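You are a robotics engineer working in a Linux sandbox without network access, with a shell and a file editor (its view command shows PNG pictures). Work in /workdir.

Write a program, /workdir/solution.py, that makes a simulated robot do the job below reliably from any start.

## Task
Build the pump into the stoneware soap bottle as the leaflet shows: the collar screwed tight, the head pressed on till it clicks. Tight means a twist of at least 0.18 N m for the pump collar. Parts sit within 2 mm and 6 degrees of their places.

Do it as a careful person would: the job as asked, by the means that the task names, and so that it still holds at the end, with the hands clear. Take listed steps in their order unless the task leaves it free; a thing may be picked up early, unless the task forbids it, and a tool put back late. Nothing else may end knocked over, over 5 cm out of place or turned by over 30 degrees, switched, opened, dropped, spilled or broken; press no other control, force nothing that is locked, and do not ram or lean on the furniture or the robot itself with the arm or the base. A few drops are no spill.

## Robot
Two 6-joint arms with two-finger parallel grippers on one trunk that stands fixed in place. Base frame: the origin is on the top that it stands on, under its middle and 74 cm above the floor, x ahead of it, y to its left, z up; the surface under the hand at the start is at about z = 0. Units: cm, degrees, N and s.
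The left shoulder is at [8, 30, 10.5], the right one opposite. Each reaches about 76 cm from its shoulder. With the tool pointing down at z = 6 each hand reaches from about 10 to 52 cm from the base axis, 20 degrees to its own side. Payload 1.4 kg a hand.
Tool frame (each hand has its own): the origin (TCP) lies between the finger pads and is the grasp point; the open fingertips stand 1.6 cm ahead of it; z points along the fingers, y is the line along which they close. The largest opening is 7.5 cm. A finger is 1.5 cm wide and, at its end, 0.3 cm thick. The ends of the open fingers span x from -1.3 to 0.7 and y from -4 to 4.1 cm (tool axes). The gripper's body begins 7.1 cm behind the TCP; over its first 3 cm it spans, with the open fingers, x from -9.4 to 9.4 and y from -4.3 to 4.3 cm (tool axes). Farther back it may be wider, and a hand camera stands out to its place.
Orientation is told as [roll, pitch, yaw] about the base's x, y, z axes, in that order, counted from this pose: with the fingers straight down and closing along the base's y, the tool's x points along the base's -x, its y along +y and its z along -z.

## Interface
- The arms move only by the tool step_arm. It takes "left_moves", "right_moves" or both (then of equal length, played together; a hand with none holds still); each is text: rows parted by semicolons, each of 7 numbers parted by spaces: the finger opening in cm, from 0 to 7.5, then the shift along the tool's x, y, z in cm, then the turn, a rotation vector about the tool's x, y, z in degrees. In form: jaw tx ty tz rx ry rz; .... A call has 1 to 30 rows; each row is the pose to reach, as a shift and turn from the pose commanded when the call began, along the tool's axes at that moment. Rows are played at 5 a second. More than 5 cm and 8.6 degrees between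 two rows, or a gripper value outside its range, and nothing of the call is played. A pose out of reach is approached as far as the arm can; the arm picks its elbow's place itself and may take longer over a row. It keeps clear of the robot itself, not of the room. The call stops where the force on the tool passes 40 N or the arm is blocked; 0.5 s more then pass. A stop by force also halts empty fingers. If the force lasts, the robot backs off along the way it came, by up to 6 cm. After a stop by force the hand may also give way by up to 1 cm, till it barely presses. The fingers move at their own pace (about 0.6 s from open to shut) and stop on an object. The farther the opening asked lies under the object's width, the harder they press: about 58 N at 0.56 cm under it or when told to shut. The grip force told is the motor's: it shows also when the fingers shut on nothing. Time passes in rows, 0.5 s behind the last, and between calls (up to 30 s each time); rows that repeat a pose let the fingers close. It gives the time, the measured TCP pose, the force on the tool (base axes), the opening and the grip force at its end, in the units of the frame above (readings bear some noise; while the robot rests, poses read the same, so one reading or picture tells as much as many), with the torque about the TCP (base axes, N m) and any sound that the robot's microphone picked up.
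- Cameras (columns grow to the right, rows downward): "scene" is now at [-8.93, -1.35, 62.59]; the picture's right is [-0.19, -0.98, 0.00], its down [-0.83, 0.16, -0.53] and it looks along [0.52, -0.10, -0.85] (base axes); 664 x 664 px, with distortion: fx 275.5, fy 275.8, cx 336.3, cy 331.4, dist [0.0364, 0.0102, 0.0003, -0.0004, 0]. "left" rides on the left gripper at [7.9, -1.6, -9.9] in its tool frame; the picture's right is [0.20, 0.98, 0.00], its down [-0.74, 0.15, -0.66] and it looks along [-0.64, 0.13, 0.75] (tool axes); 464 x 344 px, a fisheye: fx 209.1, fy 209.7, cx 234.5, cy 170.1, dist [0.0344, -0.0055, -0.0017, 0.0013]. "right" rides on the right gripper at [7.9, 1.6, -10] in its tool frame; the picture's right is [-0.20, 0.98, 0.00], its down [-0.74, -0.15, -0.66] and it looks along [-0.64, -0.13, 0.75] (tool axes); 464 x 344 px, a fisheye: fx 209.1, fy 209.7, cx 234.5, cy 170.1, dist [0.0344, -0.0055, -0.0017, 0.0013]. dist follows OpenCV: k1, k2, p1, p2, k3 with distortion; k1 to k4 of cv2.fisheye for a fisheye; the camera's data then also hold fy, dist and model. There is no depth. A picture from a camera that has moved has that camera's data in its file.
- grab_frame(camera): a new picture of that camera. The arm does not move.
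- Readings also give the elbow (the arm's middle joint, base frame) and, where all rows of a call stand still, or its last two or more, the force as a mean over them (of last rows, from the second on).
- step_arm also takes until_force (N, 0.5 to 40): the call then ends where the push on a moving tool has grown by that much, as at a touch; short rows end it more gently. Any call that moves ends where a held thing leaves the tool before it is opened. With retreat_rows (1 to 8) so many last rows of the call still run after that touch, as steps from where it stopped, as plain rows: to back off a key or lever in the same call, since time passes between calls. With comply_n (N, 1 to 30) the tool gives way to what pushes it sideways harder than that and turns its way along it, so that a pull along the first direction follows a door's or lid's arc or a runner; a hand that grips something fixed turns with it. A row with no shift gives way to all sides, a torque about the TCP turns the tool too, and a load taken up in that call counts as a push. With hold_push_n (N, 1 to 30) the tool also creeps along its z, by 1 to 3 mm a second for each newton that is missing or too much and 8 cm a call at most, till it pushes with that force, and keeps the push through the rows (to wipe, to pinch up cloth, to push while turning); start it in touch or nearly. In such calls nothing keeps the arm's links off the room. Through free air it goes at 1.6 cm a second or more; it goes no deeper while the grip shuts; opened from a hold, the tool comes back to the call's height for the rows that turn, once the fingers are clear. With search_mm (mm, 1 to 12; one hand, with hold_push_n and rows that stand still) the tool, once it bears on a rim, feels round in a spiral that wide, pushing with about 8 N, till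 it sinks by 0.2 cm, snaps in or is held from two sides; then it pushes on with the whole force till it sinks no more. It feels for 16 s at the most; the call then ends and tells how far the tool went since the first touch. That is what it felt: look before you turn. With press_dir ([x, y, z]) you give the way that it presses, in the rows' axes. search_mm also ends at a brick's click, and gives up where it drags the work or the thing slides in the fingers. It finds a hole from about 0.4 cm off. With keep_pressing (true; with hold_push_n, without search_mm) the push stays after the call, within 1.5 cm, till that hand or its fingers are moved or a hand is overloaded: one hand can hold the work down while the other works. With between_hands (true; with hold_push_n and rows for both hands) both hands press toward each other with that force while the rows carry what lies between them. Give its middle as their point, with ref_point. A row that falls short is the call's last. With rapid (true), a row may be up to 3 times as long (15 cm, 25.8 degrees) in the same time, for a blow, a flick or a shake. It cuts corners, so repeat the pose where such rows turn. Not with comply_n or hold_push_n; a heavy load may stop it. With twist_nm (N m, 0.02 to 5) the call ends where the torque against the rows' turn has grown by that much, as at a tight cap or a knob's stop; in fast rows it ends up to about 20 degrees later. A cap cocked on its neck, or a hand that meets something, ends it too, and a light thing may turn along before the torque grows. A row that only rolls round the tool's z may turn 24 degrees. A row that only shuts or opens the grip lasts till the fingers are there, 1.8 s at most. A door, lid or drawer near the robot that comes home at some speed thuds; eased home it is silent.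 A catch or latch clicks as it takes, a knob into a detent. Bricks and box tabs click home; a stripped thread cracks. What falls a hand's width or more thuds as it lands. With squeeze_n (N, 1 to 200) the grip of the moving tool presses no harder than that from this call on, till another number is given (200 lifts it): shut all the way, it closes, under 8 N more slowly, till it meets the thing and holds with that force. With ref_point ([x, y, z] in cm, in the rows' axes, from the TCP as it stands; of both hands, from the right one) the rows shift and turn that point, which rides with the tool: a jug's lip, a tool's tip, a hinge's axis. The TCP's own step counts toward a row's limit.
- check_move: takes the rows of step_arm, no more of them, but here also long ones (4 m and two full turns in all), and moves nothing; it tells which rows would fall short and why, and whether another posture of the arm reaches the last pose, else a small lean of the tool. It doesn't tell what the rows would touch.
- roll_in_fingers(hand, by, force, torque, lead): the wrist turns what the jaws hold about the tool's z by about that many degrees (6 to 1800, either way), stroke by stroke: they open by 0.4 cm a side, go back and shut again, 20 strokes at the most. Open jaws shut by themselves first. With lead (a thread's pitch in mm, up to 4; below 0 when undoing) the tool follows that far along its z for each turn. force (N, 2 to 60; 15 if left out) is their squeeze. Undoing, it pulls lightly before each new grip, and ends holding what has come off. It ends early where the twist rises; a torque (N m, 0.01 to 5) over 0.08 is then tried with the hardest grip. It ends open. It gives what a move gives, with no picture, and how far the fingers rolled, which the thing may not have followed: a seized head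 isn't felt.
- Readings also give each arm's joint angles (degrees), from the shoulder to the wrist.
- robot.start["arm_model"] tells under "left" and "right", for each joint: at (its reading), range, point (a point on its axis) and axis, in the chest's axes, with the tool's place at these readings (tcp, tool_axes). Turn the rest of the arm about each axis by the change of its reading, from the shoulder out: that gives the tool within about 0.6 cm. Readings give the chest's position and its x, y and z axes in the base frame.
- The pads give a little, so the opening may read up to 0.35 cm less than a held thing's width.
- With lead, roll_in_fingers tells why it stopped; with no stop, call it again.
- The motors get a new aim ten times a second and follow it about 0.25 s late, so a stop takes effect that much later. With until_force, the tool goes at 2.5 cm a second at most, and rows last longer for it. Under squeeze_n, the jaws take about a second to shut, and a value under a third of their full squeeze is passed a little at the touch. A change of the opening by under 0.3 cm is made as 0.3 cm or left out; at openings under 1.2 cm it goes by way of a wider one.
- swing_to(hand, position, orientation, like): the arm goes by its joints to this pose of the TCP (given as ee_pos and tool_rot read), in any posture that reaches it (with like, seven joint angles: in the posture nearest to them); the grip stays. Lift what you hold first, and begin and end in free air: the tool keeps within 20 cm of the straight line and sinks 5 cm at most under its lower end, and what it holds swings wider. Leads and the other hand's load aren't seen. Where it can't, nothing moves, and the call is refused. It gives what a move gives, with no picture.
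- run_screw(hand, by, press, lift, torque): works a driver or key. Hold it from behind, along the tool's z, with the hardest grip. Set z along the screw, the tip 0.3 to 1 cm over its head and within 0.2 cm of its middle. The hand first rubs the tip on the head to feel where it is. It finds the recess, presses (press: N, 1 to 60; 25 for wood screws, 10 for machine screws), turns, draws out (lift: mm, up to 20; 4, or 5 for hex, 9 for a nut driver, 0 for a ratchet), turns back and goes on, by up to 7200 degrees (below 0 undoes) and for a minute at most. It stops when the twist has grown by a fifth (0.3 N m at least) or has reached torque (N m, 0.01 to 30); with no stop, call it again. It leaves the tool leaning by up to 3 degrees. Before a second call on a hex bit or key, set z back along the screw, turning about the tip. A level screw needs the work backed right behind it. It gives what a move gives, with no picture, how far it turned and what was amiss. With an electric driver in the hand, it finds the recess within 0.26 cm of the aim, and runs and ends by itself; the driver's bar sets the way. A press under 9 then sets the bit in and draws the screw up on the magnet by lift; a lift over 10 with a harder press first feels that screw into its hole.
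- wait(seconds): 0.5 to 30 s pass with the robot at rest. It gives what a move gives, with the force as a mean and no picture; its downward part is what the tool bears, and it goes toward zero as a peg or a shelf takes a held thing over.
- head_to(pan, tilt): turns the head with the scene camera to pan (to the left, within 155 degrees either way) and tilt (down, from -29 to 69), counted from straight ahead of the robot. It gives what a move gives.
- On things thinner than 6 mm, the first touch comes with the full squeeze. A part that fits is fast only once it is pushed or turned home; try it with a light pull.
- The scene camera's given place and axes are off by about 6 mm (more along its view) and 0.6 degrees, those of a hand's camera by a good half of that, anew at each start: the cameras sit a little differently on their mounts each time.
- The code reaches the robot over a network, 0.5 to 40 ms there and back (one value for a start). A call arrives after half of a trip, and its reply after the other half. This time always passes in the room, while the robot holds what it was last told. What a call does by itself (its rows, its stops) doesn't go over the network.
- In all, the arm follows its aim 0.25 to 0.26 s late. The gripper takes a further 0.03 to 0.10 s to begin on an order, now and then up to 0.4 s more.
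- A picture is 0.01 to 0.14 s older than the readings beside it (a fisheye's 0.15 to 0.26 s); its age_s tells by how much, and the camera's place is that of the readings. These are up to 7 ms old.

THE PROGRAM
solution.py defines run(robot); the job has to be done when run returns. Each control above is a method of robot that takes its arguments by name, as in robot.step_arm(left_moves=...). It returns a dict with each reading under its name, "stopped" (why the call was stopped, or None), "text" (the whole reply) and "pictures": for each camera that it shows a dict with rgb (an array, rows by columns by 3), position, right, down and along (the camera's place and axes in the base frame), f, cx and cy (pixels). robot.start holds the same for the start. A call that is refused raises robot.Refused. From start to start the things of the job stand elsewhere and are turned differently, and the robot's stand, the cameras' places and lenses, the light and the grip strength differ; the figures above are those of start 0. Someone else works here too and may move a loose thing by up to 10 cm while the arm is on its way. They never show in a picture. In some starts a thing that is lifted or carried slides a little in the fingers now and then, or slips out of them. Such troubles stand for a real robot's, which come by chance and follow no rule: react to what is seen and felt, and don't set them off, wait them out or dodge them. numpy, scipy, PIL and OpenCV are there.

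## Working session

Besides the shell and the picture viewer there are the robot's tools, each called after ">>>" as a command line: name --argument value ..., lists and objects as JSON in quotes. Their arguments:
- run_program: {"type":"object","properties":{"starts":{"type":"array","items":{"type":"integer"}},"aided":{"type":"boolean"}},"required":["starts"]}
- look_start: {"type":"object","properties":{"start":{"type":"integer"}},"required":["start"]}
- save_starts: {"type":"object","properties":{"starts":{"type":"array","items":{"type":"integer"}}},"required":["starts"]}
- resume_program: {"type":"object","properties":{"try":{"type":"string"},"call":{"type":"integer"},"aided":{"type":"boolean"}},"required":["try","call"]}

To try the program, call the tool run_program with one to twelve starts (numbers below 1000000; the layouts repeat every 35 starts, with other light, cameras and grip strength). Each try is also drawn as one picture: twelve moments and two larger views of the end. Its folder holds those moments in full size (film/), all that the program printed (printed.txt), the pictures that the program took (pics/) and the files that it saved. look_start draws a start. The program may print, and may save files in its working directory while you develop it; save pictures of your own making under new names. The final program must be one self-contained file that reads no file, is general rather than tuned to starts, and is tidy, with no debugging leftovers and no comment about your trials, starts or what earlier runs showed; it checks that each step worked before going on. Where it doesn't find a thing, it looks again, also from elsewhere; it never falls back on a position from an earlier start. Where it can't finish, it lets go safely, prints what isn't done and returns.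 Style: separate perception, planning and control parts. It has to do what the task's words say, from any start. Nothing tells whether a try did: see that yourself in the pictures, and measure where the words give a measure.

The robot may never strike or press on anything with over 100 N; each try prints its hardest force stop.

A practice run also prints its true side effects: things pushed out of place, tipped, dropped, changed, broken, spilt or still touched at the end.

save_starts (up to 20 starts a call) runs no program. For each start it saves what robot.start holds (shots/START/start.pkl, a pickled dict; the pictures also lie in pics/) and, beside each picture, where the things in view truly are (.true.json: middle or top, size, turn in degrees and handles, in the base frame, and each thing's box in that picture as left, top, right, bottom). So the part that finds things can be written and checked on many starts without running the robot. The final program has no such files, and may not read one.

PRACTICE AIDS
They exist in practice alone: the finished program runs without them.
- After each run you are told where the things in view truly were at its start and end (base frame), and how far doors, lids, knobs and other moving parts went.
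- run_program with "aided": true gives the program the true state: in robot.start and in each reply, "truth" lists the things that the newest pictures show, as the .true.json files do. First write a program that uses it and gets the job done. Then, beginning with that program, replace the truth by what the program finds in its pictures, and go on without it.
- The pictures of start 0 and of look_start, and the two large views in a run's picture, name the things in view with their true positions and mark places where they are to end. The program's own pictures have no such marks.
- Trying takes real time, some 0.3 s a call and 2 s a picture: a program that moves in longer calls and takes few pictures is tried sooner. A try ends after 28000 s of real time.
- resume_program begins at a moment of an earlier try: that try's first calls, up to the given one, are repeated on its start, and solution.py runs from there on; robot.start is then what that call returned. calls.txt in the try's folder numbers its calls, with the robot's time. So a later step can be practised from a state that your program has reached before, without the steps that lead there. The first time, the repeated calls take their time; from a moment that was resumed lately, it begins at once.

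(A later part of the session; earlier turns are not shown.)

```bash
cd /workdir && cat src/60_work.py
```

```text
# ======================================================================================
# CONTROL 2: getting about, taking parts and putting them in
# ======================================================================================


def note(*words):
    pass


class Mover:
    """Takes the hands from place to place."""

    def __init__(self, link, eyes, finder):
        self.link, self.arms, self.eyes, self.finder = link, link.arms, eyes, finder
        self.room, self.things = eyes.room, eyes.room.things
        self.planner = Planner(self.room, self.arms)
        self.watcher = None

    def other(self, arm):
        return self.arms[OTHER[arm.hand]]

    def posture(self, arm, tool, margin=-2):
        q = self.planner.joints(arm.hand, tool, margin)
        if q is None:
            raise Trouble(f"the {arm.hand} arm does not reach")
        return q

    def _drive(self, arm, goal, need):
        """Follows a route with this much room, if there is one; tells whether the arm arrived."""
        if not self.room.steadied and self.finder.bottle_has_moved():
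            raise Trouble("the bottle has been moved")
        if not arm.counted:
            arm.recount()
        route = self.planner.route(arm.hand, goal, need) if self.planner.clearance(arm.hand, goal) > 0.3 else None
        return bool(route) and arm.follow(route, pace=2.8 if arm.held else 3.5, hold=2)

    def travel(self, arm, goal):
        for need in (2.0, 2.0, 1.2, 0.6):
            if self._drive(arm, goal, need):
                return
            note("no way", arm.hand, need, self.planner.clearance(arm.hand, goal), self.planner.clearance(arm.hand, arm.angles))
            if not self.room.steadied:
                self.park(self.other(arm))
        raise Trouble(f"the {arm.hand} arm finds no way")

    def park(self, arm):
        rest = self.planner.rest(arm.hand)
        if arm is self.watcher:
            self.watcher = None
        return np.abs(arm.angles - rest).max() < 3 or self._drive(arm, rest, 2.0) or self._drive(arm, rest, 0.8)

    def make_room(self, arm, tools, gap):
        """Parks the other arm if it is near any of these poses."""
        figures = [arm.figure(self.posture(arm, tool), gap) for tool in tools]
        if min(spheres_apart(figure.spheres, self.other(arm).standing.spheres) for figure in figures) < 6:
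            self.park(self.other(arm))

    def withdraw(self, arm):
        """Takes a hand straight out of a tight place: upwards, or backwards where that is roomier."""
        def roominess(way):
            postures = [self.planner.joints(arm.hand, shifted(arm.tool, way * far), -2) for far in (0.7, 1.5, 3)]
            return sum(-9 if q is None else min(1, self.planner.clearance(arm.hand, q)) for q in postures)

        for _ in range(5):
            if self.planner.clearance(arm.hand, arm.angles) > 1.2:
                return
            way = UP if arm.held else max((UP, -arm.tool[:3, 2]), key=roominess)
            if not arm.line(shifted(arm.tool, way * 3)):
                return

    def look_at(self, arm, points, distances, elevations, skip=(), earlier=()):
        """A picture that has some points in plain view, from another side than the earlier ones; or None."""
        target, screens = points.mean(0), [self.other(arm).standing, *self.room.obstacles(skip)]

        def cost(spot):
            q, eye = spot
            turn = min([60] + [angle_between(eye - target, picture.eye - target) for picture in earlier])
            return sweep(q - arm.angles) - 200 * self.planner.view(arm.hand, q, points, screens).mean() - 1.5 * turn

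        spots = self.planner.lookouts(arm.hand, target, distances, elevations, 2.0, 16)
        if not spots:
            return None
        self.travel(arm, min(spots, key=cost)[0])
        return self.eyes.look(arm.hand)

    def post(self, arm, target, tall, tools, push):
        """Sends the other hand to where its camera sees the target from the side while arm takes these poses.
        It also keeps clear of where that arm is aimed when it pushes down with so many newtons."""
        other, self.watcher = self.other(arm), None
        postures = [self.posture(arm, tool) for tool in tools]
        figures = [arm.figure(q + arm.effort(q, PUSH * push)) for q in postures[1:] if push]
        figures += [arm.figure(q) for q in postures]
        goal = self.planner.post(other.hand, target, tall, figures, min(8, 3 + self.link.crowdings))
        if goal is None:
            self.park(other)
        else:
            if self.planner.clearance(other.hand, goal) < 2:
                self.park(arm)
            self.travel(other, goal)
            other.relax()
            self.watcher = other

    def pictures(self, arm):
        self.link.call("wait", seconds=0.5)
        return [self.eyes.look(each.hand) for each in (self.watcher, arm) if each]


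class Handler(Mover):
    """Takes parts, passes them from hand to hand and sets them down."""

    GRIP_GAUGE = np.diag(1 / np.array([0.1, 0.1, 0.09, 2, 2, 2]))

    def __init__(self, link, eyes, finder):
        super().__init__(link, eyes, finder)
        self.grasps = Grasps(self.planner)

    def shut_on(self, arm, name, pinch, squeeze=None):
        if pinch.width < 0.6:  # something so thin would be met with the full squeeze
            arm.fingers(pinch.width, 200, 6)
        arm.fingers(pinch.jaw, squeeze or pinch.squeeze, 8)
        if abs(arm.gap - pinch.width) > min(0.45, 0.8 * pinch.width):
            arm.fingers(pinch.width + 1.3, 200)
            raise Missed(f"the fingers did not get hold of the {name}")

    def close_up(self, points, radius, skip=(), earlier=()):
        """A picture of something of about this radius, by the nearer hand; or None."""
        arm, near = self.arms["left" if points[:, 1].mean() > 0 else "right"], 10.5 + 0.7 * radius
        self.park(self.other(arm))
        return (self.look_at(arm, points, (near, near + 4), (35, 75), skip, earlier)
                or self.look_at(arm, points, (near + 4, near + 14), (30, 90), skip, earlier))

    def examine(self, thing):
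        """Looks at a loose part from close by till it is clear how it lies; gives the pictures."""
        points, pictures = apply(thing.pose, thing.kind.shell), []
        for _ in range(4):
            picture = self.close_up(points, thing.kind.radius, [thing], pictures)
            if picture is None:
                break
            pictures.append(picture)
            if self.confirm(thing, pictures):
                break
        return pictures

    def confirm(self, thing, pictures):
        sure = self.finder.confirm(thing, pictures)
        if sure is None:
            raise Lost(f"the {thing.kind.name} is not where it was seen", pictures)
        return sure

    def approach(self, step):
        """Brings an open hand over a part; gives the way to take it, and a last picture of it."""
        thing = self.things[step.name]
        way = self.grasps.way(step, thing)
        if way is None:
            raise Lost(f"no hand can get at the {step.name}")
        note("way", step, way)
        arm = self.arms[way.hand]
        self.make_room(arm, [thing.pose @ way.hold], way.opening)
        arm.fingers(way.opening, 200)
        self.travel(arm, self.posture(arm, shifted(thing.pose @ way.hold, UP * way.rise)))
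        for _ in range(3):
            picture = self.eyes.look(arm.hand)
            if not self.finder.refine(thing, picture):
                raise Lost(f"the {step.name} is not where it was seen", [picture])
            hover = shifted(thing.pose @ way.hold, UP * way.rise)
            if np.linalg.norm(arm.miss(hover, PAD)[:2]) < 0.45:
                break
            arm.line(hover)
        return way, picture

    def grip(self, step):
        """Shuts a hand on a part where it lies; gives that arm and its way."""
        thing = self.things[step.name]
        self.link.sounds.clear()
        pictures = self.examine(thing)
        way, picture = self.approach(step)
        if is_doubtful(thing):
            self.confirm(thing, [*pictures, picture])
            way, _ = self.approach(step)
        arm, tool = self.arms[way.hand], thing.pose @ way.hold
        arm.line(shifted(tool, UP * 0.35))
        arm.settle(tool, PAD, self.GRIP_GAUGE)
        if way.pinch.shallow:
            arm.dip(0.4)
            arm.relax()
        note("before grip", step, arm, tool)
        self.shut_on(arm, step.name, way.pinch)
        note("gripped", step, arm, tool)
        arm.hold(thing, way.pinch)
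        return arm, way

    def take(self, step):
        arm, way = self.grip(step)
        thing, lying = arm.held, arm.held.pose
        arm.line(shifted(arm.tool, UP * (way.rise + 1)))
        self.withdraw(arm)
        if arm.feels_empty:
            self.eyes.sight(arm, [self.eyes.look(arm.hand)], True)
            if thing.support < 0.4:
                arm.release().pose = lying
                arm.fingers(way.opening, 200)
                raise Missed(f"the {step.name} has not come up with the fingers")
        return arm

    def sight(self, arm, unsure=False):
        self.eyes.sight(arm, self.pictures(arm), unsure)
        if unsure and arm.feels_empty and arm.held.support < 0.3:
            raise Slipped(arm)

    def hand_over(self, giver, step):
        """Passes the held part to the other hand, which grips it from its other end."""
        taker, thing, self.watcher = self.other(giver), giver.held, None
        self.sight(giver, True)
        plan = self.grasps.handover(step, giver.hand, giver.pinch, inverse(thing.seat))
        if plan is None:
            self.set_down(giver)
            raise Trouble(f"the {step.name} can't be passed to the other hand")
        note("handover", plan.cost, plan.place[:3, 3])
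        self.make_room(giver, [plan.place @ inverse(thing.seat)], giver.gap)
        self.travel(giver, self.posture(giver, plan.place @ inverse(thing.seat)))
        taker.fingers(plan.pinch.width + 1.2, 200)
        self.travel(taker, self.posture(taker, backed(thing.pose @ plan.hold, 4)))
        self.watcher = taker
        for distance in (2.2, 0, 0):
            self.sight(giver, distance > 0)
            if distance and is_doubtful(thing):
                self.park(taker)
                self.set_down(giver)
                raise Trouble(f"it is not clear how the {step.name} is held")
            tool = backed(thing.pose @ plan.hold, distance)
            if np.linalg.norm(difference(tool, taker.tool)[:3]) > 0.6:
                taker.line(tool)
            taker.settle(tool, PAD, self.GRIP_GAUGE / (1 + distance / 2))
        note("before grip", step, taker, tool)
        self.shut_on(taker, step.name, plan.pinch)
        note("gripped", step, taker, tool)
        taker.hold(giver.release(), plan.pinch)
        giver.fingers(giver.pinch.width + 0.9, rows=4)
        giver.line(backed(giver.tool, 4))
        self.watcher = giver
        self.sight(taker, True)
        return taker

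    def set_down(self, arm):
        """Puts the held part on a free spot of the board."""
        tool = self.grasps.setting_down(arm.hand, arm.held)
        if tool is None:
            raise Trouble(f"there is no place to put the {arm.held.kind.name}")
        self.make_room(arm, [tool], arm.gap)
        self.travel(arm, self.posture(arm, shifted(tool, UP * 3)))
        arm.line(shifted(tool, UP * 0.3))
        arm.dip(0.45)
        arm.release()
        arm.relax()
        arm.fingers(arm.pinch.width + 1, rows=4)
        arm.line(shifted(arm.tool, UP * 4))

    def ready(self, arm, step):
        """The hand that holds the part well for putting it in, after handovers if need be."""
        for _ in range(3):
            if arm.pinch in step.pinches and self.grasps.fitting(arm.hand, step, inverse(arm.held.seat))[0] < np.inf:
                return arm
            arm = self.hand_over(arm, step)
        self.set_down(arm)
        raise Trouble(f"the {step.name} is held too awkwardly")


class Fitter(Handler):
    """Puts held parts into the bottle."""

    def mouth(self, step):
        guide = self.things[step.guide]
        return apply(guide.pose, UP * guide.kind.shell[:, 2].max())

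    def height(self, thing):
        return apply(inverse(self.things["bottle"].pose), thing.position)[2]

    def off_centre(self, thing, step):
        return np.linalg.norm((thing.position - self.mouth(step))[:2])

    def goal(self, arm, step, height, spin=None):
        """The tool's pose that has the held part in line with its guide, at this height."""
        bottle, mouth = self.things["bottle"], self.mouth(step)
        turn = rot_between(arm.held.axis, bottle.axis) @ arm.held.pose[:3, :3] if spin is None else rot_z(spin)
        return pose(mouth + bottle.axis * (height - (mouth - bottle.position) @ bottle.axis), turn) @ inverse(arm.held.seat)

    def sight_over_bottle(self, arm, unsure=False):
        self.sight(arm, unsure)
        bottle = self.things["bottle"]
        if bottle.points > 60 and bottle.support < 0.2:
            raise BottleLost("the bottle is not where it was")

    def line_up(self, arm, step, gate, hover=0.0, aim=(0, 0, 0), unsure=False):
        """Brings the held part into a gate. With hover, a dip by that much will centre it."""
        height, centre, tolerance = gate
        for attempt in range(7):
            self.sight_over_bottle(arm, unsure and not attempt)
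            point = apply(arm.held.seat, UP * centre)
            arc = arm.rates(apply(arm.tool, point))[:, 1]
            goal = shifted(self.goal(arm, step, height), arc[:3] * hover / arc[2] + aim)
            gauge = arm.gauge(tolerance, 0.25 if hover else max(0.13, 1.5 * tolerance), 1.5 if hover else 2.0)
            note("gate", step, arm, goal, -arm.miss(goal, point)[:3])
            if excess(gauge @ arm.miss(goal, point)).max() < 1 + attempt / 10:
                return
            self.posture(arm, goal, 0)
            arm.settle(goal, point, gauge / 0.9, 6)
        if np.linalg.norm(arm.miss(goal, point)[:3]) > 0.3 + tolerance:
            raise Trouble(f"the {step.name} can't be lined up with the bottle")

    def enter(self, arm, step):
        """Dips the part into a tight opening. Where it rests on the rim instead, it is lifted and aimed anew.
        The spring tips in the fingers then, which can't be seen well, so it is soon put down to be taken afresh."""
        rim, (depth, lift, attempts) = step.rim[0], (0.8, 1.3, 4) if step.kind is SPRING else (0.55, HOVER, 6)
        arm.line(self.goal(arm, step, rim + HOVER + 0.1))
        for attempt in range(attempts):
            aim = rot_z(137.5 * attempt)[:, 0] * 0.06 * np.sqrt(max(0, attempt - 1))
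            self.line_up(arm, step, step.rim, HOVER, aim)
            arm.dip(self.height(arm.held) - rim + depth)
            if step.kind is HEAD:
                arm.press(PUSH * 8)
            self.sight_over_bottle(arm)
            note("dipped", step, arm, self.height(arm.held) - rim)
            if self.height(arm.held) < rim - depth + 0.3 and self.off_centre(arm.held, step) < 0.5:
                return
            if step.kind is HEAD:
                arm.relax()
            arm.dip(self.height(arm.held) - rim - lift)
        if step.kind is SPRING:
            self.withdraw(arm)
            self.set_down(arm)
        raise Trouble(f"the {step.name} does not go in")

    def bring(self, arm, step):
        """Carries the held part to the bottle and into its opening, while the other hand watches."""
        _, spin = self.grasps.fitting(arm.hand, step, inverse(arm.held.seat))
        high = step.gates[0][0]
        self.post(arm, self.mouth(step), 2 * step.kind.radius,
                  [self.goal(arm, step, z, spin) for z in (high + 2, step.release, (high + step.release) / 2)],
                  25 * (step.kind is HEAD))
        if self.watcher and not self.eyes.measure_bottle(self.eyes.look(self.watcher.hand)):
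            raise BottleLost("the bottle is not where it was")
        self.travel(arm, self.posture(arm, self.goal(arm, step, high + 1.5, spin)))
        self.sight_over_bottle(arm, True)
        if step.kind is not BALL and angle_between(arm.held.axis, UP) > 15:
            raise Trouble(f"the {step.name} has tipped in the fingers")
        for height in (high, step.release + 0.7):
            self.posture(arm, self.goal(arm, step, height), 1)
        for gate in step.gates:
            if not arm.line(self.goal(arm, step, gate[0] + 0.1)):
                raise Trouble(f"the {step.name} can't be brought over the bottle")
            self.line_up(arm, step, gate)
        if step.rim:
            self.enter(arm, step)

    def on_stem(self, thing):
        """Whether this is the head and has begun to go on. It must not be lifted then, or the bottle would come along."""
        step = STEPS[-1]
        return (thing.kind is HEAD and self.off_centre(thing, step) < 0.35
                and self.height(thing) < step.rim[0] - 0.2 and angle_between(thing.axis, UP) < 12)

    def press_home(self, arm, step):
        """Presses harder and harder till the part clicks."""
        arm.fingers(0, 45)
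        for _ in range(12):
            if {"snap", "click"} & set(self.link.sounds) or self.height(arm.held) < step.seat - 0.4:
                break
            if not arm.press(PUSH * 3.5):
                break
            note("pressed", arm.force, self.height(arm.held))
        arm.relax()
        arm.relax()

    def let_go(self, arm):
        arm.release()
        arm.fingers(arm.pinch.width + 1, 200, 4)
        arm.line(shifted(arm.tool, UP * 3.5))

    def put_in(self, step, arm):
        """Puts a part in and lets go of it; arm holds it already, or is None. Gives the arm that did it."""
        if self.on_stem(self.things[step.name]):
            arm, _ = self.grip(step)
        else:
            arm = self.ready(arm or self.take(step), step)
            self.bring(arm, step)
        if step.kind is HEAD:
            self.press_home(arm, step)
        elif self.height(arm.held) > step.release + 0.25:
            arm.dip(self.height(arm.held) - step.release)
        self.let_go(arm)
        return arm

    def views_of_mouth(self, arm, step):
        """Sets of pictures of a part's seat: as the hands stand, then from other places close by."""
        yield self.pictures(arm)
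        self.watcher, earlier = None, []
        for _ in range(2):
            for viewer in (self.other(arm), arm):
                earlier.append(self.look_at(viewer, self.mouth(step) + 1.5 * CIRCLE, (11, 16), (15, 50),
                                            self.things.values(), list(filter(None, earlier))))
            yield list(filter(None, earlier[-2:]))

    def find_at_mouth(self, part, step, pictures, across):
        """Measures a part in its seat, or else stuck askew at the mouth; tells whether it was found."""
        for sink in (0.2, 0.8):
            if self.eyes.measure_built(part, pictures, sink, 0.25 if step.kind is BARREL else 3, across):
                return True
            part.seat = part.home
        entering = shifted(part.pose, UP * (step.rim[0] - step.seat - 0.3 if step.rim else 0.3))
        at = None if step.kind is BARREL else self.finder.askew(part, entering, self.mouth(step), pictures)
        if at is not None:
            part.pose = at
            part.home = part.seat
        return at is not None

    def look_at_seat(self, arm, step):
        part, across = self.things[step.name], 0.15 if step.kind is GASKET else 0.05
        if not any(self.find_at_mouth(part, step, pictures, across) for pictures in self.views_of_mouth(arm, step)):
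            raise Lost(f"the {step.name} is not to be seen in its place")
        off, rise = np.linalg.norm(part.seat[:2, 3]), part.seat[2, 3] - step.seat
        note("seat", step, off, rise, angle_between(part.seat[:3, 2], UP))
        if off > 0.3 + across or rise > 0.2 or angle_between(part.seat[:3, 2], UP) > 6:
            raise Trouble(f"the {step.name} does not sit in its place")

    def look_inside(self, arm, step):
        if "thud" in self.link.sounds:
            self.link.sounds.clear()
            raise Lost(f"the {step.name} was heard to fall")
        for viewer in (arm, self.other(arm), arm):
            picture = self.look_at(viewer, self.mouth(step)[None], (8.5, 14), (85, 90), [self.things["barrel"]])
            if picture:
                self.eyes.measure(self.eyes.assembly(), [picture])
                lodged = self.finder.lodged_spring(picture) if step.kind is SPRING else None
                if lodged is not None:
                    self.things[step.name].pose = lodged
                    raise Trouble("the spring has lodged in the barrel's mouth")
                if self.finder.is_inside(step.kind, picture):
                    return
            self.park(viewer)
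        raise Lost(f"the {step.name} is not to be seen in the barrel")


class Screwer(Fitter):
    """Screws the collar down."""

    LEFT_OVER = 70  # degrees of thread that are left for the hand that tightens
    BEARING = 14  # N on the collar that keep the bottle from turning along
    TWIST = 0.42  # N m, well over what counts as tight, since the readings are rough

    def swivel(self, arm, start, angle, **options):
        """Turns the tool on about the bottle's axis till it is at this angle from start, anticlockwise
        from above. With the collar in its fingers it follows the thread."""
        foot, turn = self.things["bottle"].position, difference(arm.tool, start)[5]
        lead = UP * THREAD_PITCH / 360 * (arm.jaw == 0)
        return arm.follow([self.posture(arm, shifted(turned(start, rot_z(each), foot), lead * each))
                           for each in np.linspace(turn, angle, int(abs(angle - turn) / 6.5) + 2)[1:]], 3, **options)

    def collar_grip(self, step, plan, turn=0.0):
        return pose(self.things[step.name].position) @ step.pinch.hold(plan.spin - turn, plan.lean)

    def thread_left(self, arm, step):
        """By how many degrees the collar has still to turn, going by its height."""
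        collar, pictures = self.things[step.name], self.pictures(arm)
        if not self.eyes.measure_built(collar, pictures, 0.15, 1):
            self.eyes.measure_bottle(pictures[0])
            raise Trouble("the collar is not to be seen on the bottle")
        note("stroke", step, arm, self.height(collar))
        return (self.height(collar) - COLLAR_TIGHT) / THREAD_PITCH * 360

    def grip_collar(self, arm, step, plan):
        tool = self.collar_grip(step, plan)
        if np.abs(difference(tool, arm.tool)).max() > 0.6:
            arm.line(tool)
        arm.settle(tool, PAD, np.diag(1 / np.array([0.1, 0.1, 0.2, 1.5, 1.5, 5])), 5)
        self.shut_on(arm, step.name, step.pinch, 40)
        return arm.tool

    def swing_back(self, arm, step, plan):
        turn = wrap(heading(self.collar_grip(step, plan)[:3, 1]) - heading(arm.tool[:3, 1]))
        self.swivel(arm, arm.tool, turn)

    def run_down(self, step):
        """Turns the collar nearly home in long strokes, bearing down on it to keep the bottle still."""
        plan = self.grasps.spinning(step)
        if plan is None:
            return
        arm, opening = self.arms[plan.hand], step.pinch.width + 1.2
        self.post(arm, self.things[step.name].position + UP, 2,
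                  [shifted(self.collar_grip(step, plan, share * plan.angle), UP * rise)
                   for share, rise in ((0, 4), (0, 0), (0.25, 0), (0.75, 0), (1, 0), (1, 4), (0.5, 0))], self.BEARING)
        arm.fingers(opening, 200)
        self.travel(arm, self.posture(arm, shifted(self.collar_grip(step, plan), UP * 3.5)))
        lefts = [self.thread_left(arm, step)]
        while lefts[-1] > self.LEFT_OVER + 25 and (len(lefts) < 6 or lefts[-6] - lefts[-1] > 1.5 * plan.angle):
            start, angle = self.grip_collar(arm, step, plan), min(plan.angle, lefts[-1] - self.LEFT_OVER)
            arm.press(PUSH * self.BEARING)
            self.swivel(arm, start, -angle, wrench=PUSH * self.BEARING)
            arm.relax()
            arm.fingers(opening)
            self.swing_back(arm, step, plan)
            lefts.append(self.thread_left(arm, step))
        arm.line(shifted(arm.tool, UP * 3.5))

    def twist(self, arm):
        """The torque on a hand about the bottle's axis."""
        lever = (arm.position - self.things["bottle"].position) / 100
        return arm.moment[2] + np.cross(lever, arm.force)[2]

    def steady(self, holder, tool):
        """Takes hold of the bottle's body."""
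        bottle = self.things["bottle"]
        offset = tool[:3, 3] - bottle.position
        holder.fingers(7.5, 200)
        self.travel(holder, self.posture(holder, backed(tool, 5)))
        for distance in (2.5, 0):
            self.eyes.measure(self.eyes.assembly(), self.pictures(holder))
            tool = pose(bottle.position + offset, tool[:3, :3])
            holder.line(backed(tool, distance))
        holder.settle(tool, PAD, self.GRIP_GAUGE / 1.5)
        self.shut_on(holder, "bottle", BODY_PINCH)
        self.room.steadied = holder

    def unsteady(self):
        holder, self.room.steadied = self.room.steadied, None
        holder.relax()
        holder.fingers(7.5, 200, 4)
        holder.line(backed(holder.tool, 5))

    def twist_stroke(self, arm, holder, start, longest):
        """Turns the collar step by step, both arms braced for the torque; tells whether it got tight."""
        braced = turn = firm = twist = 0
        for _ in range(2 * longest):
            if turn >= longest:
                break
            turn = -difference(arm.tool, start)[5] + (3 if twist < 0.12 else 1)
            if not self.swivel(arm, start, -turn, wrench=np.eye(6)[5] * -braced, hold=2):
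                break
            twist = self.twist(arm)
            note("tighten", turn, twist, self.twist(holder), arm, holder, start)
            firm += min(twist, -self.twist(holder)) > 0.7 * self.TWIST
            if twist >= self.TWIST or firm > 7:
                return True
            if twist > max(0.12, braced):
                holder.press(np.eye(6)[5] * (twist - braced), 1)
                braced = twist
        return False

    def tighten(self, step):
        """Turns the collar tight with one hand while the other holds the bottle."""
        plan, hold = self.grasps.tightening(step) or (None, None)
        if plan is None:
            raise Trouble("the hands can't get at the bottle and the collar together")
        arm, opening = self.arms[plan.hand], step.pinch.width + 1.2
        holder, self.watcher = self.other(arm), None
        note("tightening", plan, hold)
        self.park(holder)
        arm.fingers(opening, 200)
        self.travel(arm, self.posture(arm, backed(self.collar_grip(step, plan), 4)))
        self.watcher = arm
        self.steady(holder, hold)
        self.watcher = holder
        left, tight = self.thread_left(arm, step), False
        for _ in range(int((max(left, 0) + 200) / plan.angle) + 1):
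            tight = self.twist_stroke(arm, holder, self.grip_collar(arm, step, plan), plan.angle)
            for _ in range(2):
                arm.relax()
                holder.relax()
            arm.fingers(opening)
            if tight:
                break
            self.swing_back(arm, step, plan)
            self.thread_left(arm, step)
        arm.line(backed(arm.tool, 4))
        self.unsteady()
        if not tight:
            raise Trouble("the collar does not get tight")
        return arm

    def screw(self, step):
        self.run_down(step)
        arm = self.tighten(step)
        if self.thread_left(arm, step) > 200:
            raise Trouble("the collar has stuck before it is home")
```

```bash
cd /workdir && cat src/70_job.py src/34_eyes.py
```

```text
# ======================================================================================
# THE JOB: the leaflet's steps in their order, each checked and tried again if it failed
# ======================================================================================


class Job:
    ATTEMPTS = 15
    HEAD_TURNS = [(0, 58), (15, 50), (-15, 50), (0, 66)]

    def __init__(self, robot):
        self.link = Link(robot)
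        self.arms, self.eyes = self.link.arms, Eyes(self.link)
        self.room = self.finder = self.worker = None
        self.overview = None  # a picture of the table before any part was taken
        self.to_do = [step.name for step in STEPS]
        self.released = None  # the step's part and its arm, once it has been let go over the bottle

    def _scene_pictures(self):
        """The first picture of the scene camera, then new ones with the head turned."""
        yield self.link.robot.start["pictures"]["scene"]
        for pan, tilt in self.HEAD_TURNS:
            self.link.call("head_to", pan=pan, tilt=tilt)
            yield self.link.call("grab_frame", camera="scene")["pictures"]["scene"]

    def get_bearings(self):
        """Finds the board, the leaflet and the bottle."""
        for data in self._scene_pictures():
            picture = Picture(data)
            picture.screens = [arm.standing for arm in self.arms.values()]
            board = self.eyes.find_board(picture)
            if board:
                self.room = self.eyes.room = Room(board)
                self.finder, picture = Finder(self.eyes), self.eyes.develop("scene", data)
                self.finder.find_leaflet(picture)
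                if self.finder.find_bottle(picture):
                    self.worker = Screwer(self.link, self.eyes, self.finder)
                    return
        raise Trouble("the board with the bottle is not to be seen")

    def _insist(self, move, *arguments):
        """Tries a move again if the bottle was moved meanwhile; tells whether it was made."""
        for _ in range(2):
            try:
                move(*arguments)
                return True
            except Slipped:
                raise
            except Trouble as trouble:
                print(trouble)
        return False

    def park(self):
        for arm in self.arms.values():
            self._insist(self.worker.park, arm)

    def survey(self, arm):
        """Pictures of a hand's side of the table from several directions."""
        pictures = [self.eyes.look(arm.hand) for q in survey_postures(self.worker.planner, arm.hand, 3)
                    if self._insist(self.worker.travel, arm, q)]
        self._insist(self.worker.park, arm)
        return pictures

    def take_stock(self, pictures):
        """Finds the parts in these pictures. The gasket and the ball are first taken to be on their pegs."""
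        things = self.room.things
        for name in self.to_do:
            things.pop(name, None)
        for kind in PEG_SEATS:
            self.room.expect_on_peg(kind)
        for kind in LOOKS:
            if kind.name not in things:
                self.finder.find(kind, pictures)

    def prepare(self):
        """Learns how the arms differ from their readings, and where the parts are."""
        for hand, arm in self.arms.items():
            self.eyes.learn_fingers(self.eyes.develop(hand, self.link.robot.start["pictures"][hand]))
            arm.recount()
        self.park()
        for hand, arm in self.arms.items():
            self.eyes.learn_fingers(self.eyes.look(hand))
            arm.fingers(1.4)
            self.eyes.learn_fingers(self.eyes.look(hand))
        self.take_stock([self.eyes.look("scene")])
        pictures = [picture for arm in self.arms.values() for picture in self.survey(arm)]
        self.overview = self.eyes.look("scene")
        self.take_stock([self.overview, *pictures])

    def search(self, step, pictures):
        """Looks for a part wherever something has turned up, then all over the table with the scene camera
        and with each hand's, and last in the bottle or on its peg."""
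        self.park()
        kind, scene = step.kind, self.eyes.look("scene")
        pictures = [scene, *pictures]
        for place in self.finder.newcomers(kind, scene, self.overview):
            pictures += filter(None, [self.worker.close_up(place + kind.radius * CIRCLE / 2, 2 * kind.radius)])
            if self.finder.find(kind, pictures, 0.35 if kind in (BALL, SPRING) else 0.5, place):
                return
        for arm, least in zip((None, *self.arms.values()), (0.52, 0.48, 0.33)):
            pictures += self.survey(arm) if arm else []
            if self.finder.find(kind, pictures, least):
                return
        self.finder.letdowns.clear()
        if self.released:
            self.room.things[step.name], arm = self.released
            self.check(step, arm)
        elif step.kind in PEG_SEATS:
            self.room.expect_on_peg(step.kind)
        else:
            raise Lost(f"the {step.name} is not to be found")

    def holding(self):
        return next((arm for arm in self.arms.values() if arm.held), None)

    def check(self, step, arm):
        """Makes sure that a part which was let go over the bottle sits in its place."""
        part, bottle = self.room.things[step.name], self.room.things["bottle"]
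        self.released = part, arm
        part.ride(bottle)
        seat = pose(UP * step.seat, rot_between(part.seat[:3, 2], UP) @ part.seat[:3, :3])
        part.home, part.seat, part.play = seat, seat, spread([0.05, 0.05, 0.04], [0.3, 0.3, 0])
        self.room.built.append(step.name)
        try:
            if step.kind in (BALL, SPRING):
                self.worker.look_inside(arm, step)
            else:
                self.worker.look_at_seat(arm, step)
        except Trouble:
            self.room.built.remove(step.name)
            raise

    def free_hands(self):
        for arm in sorted(self.arms.values(), key=lambda arm: arm is self.room.steadied):
            arm.relax()
            if arm.held and self.worker.on_stem(arm.held):
                arm.release()
            if arm.held is None and arm.jaw < 0.5:
                arm.fingers(arm.gap + 1.2, 200, 4)
            self.worker.withdraw(arm)
        self.room.steadied = None

    def recover(self, step, trouble):
        """Gets the hands clear after a trouble, and forgets what has turned out wrong."""
        self.free_hands()
        part, letdowns = self.room.things.get(step.name), self.finder.letdowns
        if isinstance(trouble, BottleLost):
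            self.park()
            self.finder.bottle_has_moved()
        elif part is None or self.holding() or step.name in self.room.built:
            return
        elif isinstance(trouble, Slipped):
            if self.worker.off_centre(part, step) < 1.2:
                self.check(step, trouble.arm)
            else:
                del self.room.things[step.name]
        elif isinstance(trouble, (Lost, Missed)):
            letdowns.append(apply(part.pose, part.kind.middle))
            if isinstance(trouble, Lost) or len(letdowns) > 1:
                del self.room.things[step.name]

    def build(self, step):
        trouble, disproofs = None, []
        self.released, self.finder.letdowns, self.link.crowdings = None, [], 0
        for _ in range(self.ATTEMPTS):
            try:
                if trouble:
                    self.recover(step, trouble)
                if step.name not in self.room.things:
                    self.search(step, disproofs)
                if step.name not in self.room.built:
                    self.check(step, self.worker.put_in(step, self.holding()))
                if step.kind is COLLAR:
                    self.worker.screw(step)
                self.to_do.remove(step.name)
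                return
            except Trouble as error:
                print(error)
                trouble = error
                disproofs = disproofs[-2:] + error.pictures if isinstance(error, Lost) else []
        raise Trouble(f"the {step.name} could not be fitted")

    def clear_away(self):
        """Puts down what is still held and takes the hands away."""
        try:
            self.free_hands()
            if self.holding():
                self._insist(self.worker.set_down, self.holding())
        except Slipped as trouble:
            print(trouble)
        self.park()

    def run(self):
        try:
            self.get_bearings()
            self.prepare()
            for step in STEPS:
                self.build(step)
        except Trouble as trouble:
            print(trouble)
        if self.worker:
            self.clear_away()
        print("Not done: " + ", ".join(self.to_do) if self.to_do else "The pump is built.")


def run(robot):
    Job(robot).run()


CELL = 0.06


def facing_axes(picture, middle, up):
    """Two axes of a plane through middle that faces the camera, the first rising along up."""
    ray = unit(middle - picture.eye)
    across = unit(np.cross(ray, up))
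    return np.array([np.cross(across, ray), across])


def facing_grid(picture, middle, up, half):
    """A square of points round middle, CELL apart, that faces the camera."""
    return middle + CELL * np.moveaxis(np.mgrid[-half:half + 1, -half:half + 1], 0, -1) @ facing_axes(picture, middle, up)


def stripes(picture, pixels):
    """How strongly a grid of pixels is striped along its rows."""
    shade = np.log(picture.sample(pixels).mean(-1) + 20)
    fine, coarse = (cv2.GaussianBlur(shade, (0, 0), 1.2, sigmaY=blur) for blur in (0.6, 1.2))
    return cv2.GaussianBlur(np.abs(fine - coarse), (0, 0), 1)


def changes(picture, pixels, earlier, steady):
    """How much a grid of pixels has changed since an earlier picture, which is matched to its steady cells."""
    def change(shift, cells):
        offset = tone(picture.sample(pixels[cells])) - tone(earlier.sample(pixels[cells] + shift))
        return np.linalg.norm(offset - np.median(offset[steady[cells]], 0), axis=-1)

    shift = min(itertools.product(np.arange(-5, 5.1, 0.5), repeat=2),
                key=lambda shift: np.minimum(change(shift, np.s_[::2, ::2])[steady[::2, ::2]], 0.3).mean())
    return cv2.GaussianBlur(change(shift, np.s_[:]), (0, 0), 0.6, sigmaY=1.5)


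def coil_shift(spring, slides, pictures, screens, unstaged=None):
    """How far a spring has slid along these two directions. Being shiny and airy, it has no clear outline:
    its silhouette is matched to where a picture is striped, or differs from the unstaged one without it."""
    middle, half = apply(spring.pose, SPRING.middle), 42
    shifts = np.mgrid[-0.9:0.91:0.03, -0.9:0.91:0.03].reshape(2, -1).T @ slides
    scores = -0.15 * (shifts ** 2).sum(1)
    for picture in pictures:
        points = facing_grid(picture, middle, spring.axis, half)
        pixels, beyond = picture.project(points), points + 3 * unit(points - picture.eye)
        silhouette, seen = spring.hides(picture.eye, beyond, 0), picture.sees(points)
        for screen in screens:
            seen &= ~screen.hides(picture.eye, beyond, 0.12)

        def evidence(signs, known):
            core = signs[silhouette & known]
            return np.clip(np.log(signs / np.median(core) + 1e-3) + 0.7, -0.4, 0.4) * known if len(core) > 30 else 0 * signs

        votes = evidence(stripes(picture, pixels), seen)
        if unstaged and np.abs(difference(unstaged.pose, picture.pose)).max() < 1.5:
            known = seen & unstaged.sees(points + 60 * unit(points - picture.eye), 0.05)
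            steady = known & ~spring.hides(picture.eye, beyond, 0.4)
            if steady[::2, ::2].sum() > 150 and known[silhouette].sum() > 0.6 * seen[silhouette].sum():
                votes = evidence(changes(picture, pixels, unstaged, steady), known)
        sums = cv2.filter2D(votes.astype(np.float32), -1, silhouette * CELL ** 2, borderType=cv2.BORDER_CONSTANT)
        scores += picture.sample(half + shifts @ facing_axes(picture, middle, spring.axis)[::-1].T / CELL, sums)
    return shifts[scores.argmax()]


def is_outlined(kind):
    """The ball and the spring mirror what is round them, so their outlines tell little."""
    return kind not in (BALL, SPRING)


def is_doubtful(thing):
    return is_outlined(thing.kind) and thing.support < 0.36


class Eyes:
    """Takes pictures and pins each of them to the board, whose place defines the world."""

    # a held part's play in the fingers (cm and degrees, in the tool's axes), and the reaches of its fit
    FIRM = [0.04, 0.03, 0.04], [0.7, 1, 0.5], (10, 3, 2, 2)
    LOOSE = [0.25, 0.03, 0.25], [1.5, 5, 1], (20, 5, 2, 2)

    def __init__(self, link):
        self.link, self.arms = link, link.arms
        self.room = None
        self.scene = None
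        self.unstaged = None  # a picture of the bottle before a part was brought to it

    def find_board(self, picture):
        """The largest blue patch on the table, as a board with its long side facing the robot."""
        x, y = np.meshgrid(np.arange(5, 65, 0.25), np.arange(-45, 45, 0.25), indexing="ij")
        colours = picture.sample(picture.project(np.stack([x, y, np.full_like(x, BOARD_TOP)], -1)))
        blue = (blueness(colours) > 0.04) & (colours.max(-1) > 50)
        blue = cv2.morphologyEx(blue.astype(np.uint8), cv2.MORPH_OPEN, np.ones((9, 9)))
        count, labels, stats, _ = cv2.connectedComponentsWithStats(blue)
        if count < 2:
            return None
        patch = labels == 1 + stats[1:, cv2.CC_STAT_AREA].argmax()
        middle, size, turn = cv2.minAreaRect(np.column_stack([x[patch], y[patch]]).astype(np.float32))
        turn = wrap(2 * (turn + 90 * (size[0] > size[1]))) / 2
        board = Thing(BOARD, pose([*middle, 0], rot_z(turn)), spread([2, 2, 0], [0, 0, 5]))
        fit([board], [picture], (10, 6, 4, 2, 2))
        board.cov = spread(0, 0)
        return board if board.support > 0.3 else None

    def look(self, camera):
        return self.develop(camera, self.link.call("grab_frame", camera=camera)["pictures"][camera])

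    def develop(self, camera, data):
        picture = Picture(data)
        picture.camera = camera
        picture.bottles = [copy.copy(thing) for thing in self.room.things.values() if thing.kind is BOTTLE]
        arm = self.arms.get(camera)
        if arm:
            arm.true_to(None)
            picture.reading = arm.reading
            picture.pose, picture.cov = arm.calibration.camera(arm.reading, arm.lag)
        elif self.scene is not None and np.allclose(self.scene[0], picture.pose, atol=0.05):
            picture.pose, picture.cov = self.scene[1], self.scene[2] + spread(0.02, 0.02)
        given, cov = picture.pose, picture.cov
        picture.screens = [each.standing for each in self.arms.values()]
        doubt = 3.6 * np.sqrt(4 * np.trace(cov[:3, :3]) + np.trace(cov[3:, 3:]))
        reaches = (30, 20, 10, 5, 3, 2) if doubt > 2.5 and arm else (10, 5, 3, 2) if doubt > 1.2 else (5, 2)
        board = self.room.board
        fit([board], [picture], reaches, self.room.obstacles())
        if board.support * board.points < 20:
            picture.pose, picture.cov = given, cov
        elif arm:
            arm.calibration.learn_board(arm.reading, arm.lag, picture, given, cov)
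            arm.update()
        else:
            self.scene = Picture(data).pose, picture.pose, picture.cov
        if arm:
            arm.true_to(picture.pose @ inverse(arm.calibration.mount))
        picture.screens = [each.standing for each in self.arms.values()]
        return picture

    def learn_fingers(self, picture):
        """Corrects the camera's seat on the hand by where the empty fingers show."""
        arm = self.arms[picture.camera]
        fingers = Thing(finger_pair(arm.gap), np.eye(4), spread(0.02, 0.2))
        view = copy.copy(picture)
        expected, cov = arm.calibration.mount, spread(0.25, 0.25)
        view.pose, view.cov, view.screens = expected, cov, []
        fit([fingers], [view], (8, 5, 3, 2))
        if fingers.support > 0.4:
            arm.calibration.learn_fingers(view, expected, cov)
            arm.update()

    def measure(self, things, pictures, reaches=(6, 3, 2, 2)):
        """Fits things to pictures, and takes over what that shows of where the hands are."""
        fit(things, pictures, reaches, self.room.obstacles(things))
        self._true_hands(pictures)
        note("measured", things, pictures)

    def _true_hands(self, pictures):
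        for picture in pictures:
            arm = self.arms.get(picture.camera)
            if arm and np.abs(arm.reading - picture.reading).max() < 0.3:
                arm.true_to(picture.pose @ inverse(arm.calibration.mount))

    def measure_bottle(self, picture):
        """Measures where the bottle stands, also if it has been pushed a little; tells whether it was seen."""
        bottle, self.unstaged = self.room.things["bottle"], picture
        before = bottle.pose
        for doubt, reaches, enough in ((0.25, (12, 3, 2), 0.55), (1.0, (30, 8, 3, 2), 0.35)):
            self.measure(self.assembly(doubt), [picture], reaches)
            if bottle.support > enough:
                return True
            bottle.pose = before
        return False

    def measure_built(self, part, pictures, sink, tilt, across=0.05):
        """Measures how a part sits in the bottle; tells whether it was seen there."""
        shown = self.assembly()
        part.cov = spread([across, across, sink], [tilt, tilt, 5 * (part.kind is HEAD)])
        self.measure(shown, pictures, (10, 4, 2, 2))
        if part.support > 0.3:
            part.home = part.seat
        return part.support > 0.3

    def assembly(self, doubt=0.12):
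        """The bottle and the built parts that show, set up for a fit."""
        things, built = self.room.things, self.room.built
        bottle = things["bottle"]
        if not self.room.steadied:
            bottle.pose = pose([*bottle.position[:2], self.room.floor(bottle.position)])
        bottle.cov = spread([doubt, doubt, 0.01], np.array([0.1, 0.1, 0]) * (5 if self.room.steadied else 1))
        shown, covers = [bottle], {"gasket": "barrel", "barrel": "collar", "ball": "barrel", "spring": "barrel"}
        for name in built[1:]:
            part = things[name]
            if covers.get(name) not in built:
                part.seat, part.cov = part.home, part.play
                shown.append(part)
        return shown

    @staticmethod
    def _seat_in(fingers, held, pinch, tip, shift, turn):
        """Sets a held part up for a fit: squarely between the fingers, tipped so far about their
        closing line, and with this much play."""
        grip = pinch.point
        seat = shifted(held.seat, [0, pinch.aside - apply(held.seat, grip)[1], 0])
        held.carrier, held.seat = fingers, turned(seat, rot_y(tip), apply(seat, grip))
        lever = np.hstack([np.eye(6, 3), twists_about(np.eye(3), apply(held.pose, [grip]), held.position)])
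        lever = lever @ np.kron(np.eye(2), fingers.pose[:3, :3])
        held.cov = lever @ spread(shift, turn) @ lever.T

    def sight(self, arm, pictures, unsure=False):
        """Measures a held part against the fingers and the bottle. A part that has slid or tipped
        in the fingers is found by further, wider fits."""
        held, own = arm.held, next(picture for picture in pictures if picture.camera == arm.hand)
        for picture in pictures:
            picture.screens = [self.arms[OTHER[arm.hand]].standing]
        fingers = Thing(finger_pair(arm.gap), arm.tool, spread(0.08, 0.25))
        fingers.ride(own)
        bodies = [*pictures, *[self.room.things[name] for name in self.room.built], fingers, held]
        before, best = [(body.seat, body.cov) for body in bodies], None
        trials = [(0, self.LOOSE, 0), (0, self.FIRM, 0.08)] if unsure else [(0, self.FIRM, 0), (0, self.LOOSE, 0.08)]
        outlined = is_outlined(held.kind) and not arm.pinch.aside  # pinched by its wall, a ring is out of shape
        if unsure and len(pictures) > 1 and held.kind is not BARREL:
            trials += [(tip, self.LOOSE, 0.1) for tip in (20, -20, 40, -40, 60, -60)]
        for tip, (shift, turn, reaches), margin in trials:
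            for body, (seat, cov) in zip(bodies, before):
                body.seat, body.cov = seat, cov
            self._seat_in(fingers, held, arm.pinch, tip, shift, turn)
            things = [*self.assembly(), fingers] + [held] * outlined
            fit(things, sorted(pictures, key=lambda picture: picture is own), reaches, self.room.obstacles(things))
            support = things[-1].support
            if best is None or support - margin > best[0]:
                best = support - 0.1 * bool(tip), support, things[0].support, [(body.seat, body.cov) for body in bodies]
            if support > 0.6 or not outlined:
                break
        _, held.support, things[0].support, fitted = best
        for body, (seat, cov) in zip(bodies, fitted):
            body.seat, body.cov = seat, cov
        if held.kind is SPRING and len(pictures) > 1:
            barrel, slides = self.room.things["barrel"], fingers.pose[:3, 0:3:2].T
            if barrel.distance(apply(held.pose, SPRING.shell)).min() > 0.95:
                held.pose = shifted(held.pose, coil_shift(held, slides, pictures, [fingers, barrel], self.unstaged))
        held.carrier, tool = arm, fingers.pose
        self._true_hands(pictures)
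        arm.true_to(tool)
        note("measured", [thing for thing in things if thing not in (fingers, held)] + [held], pictures)
```

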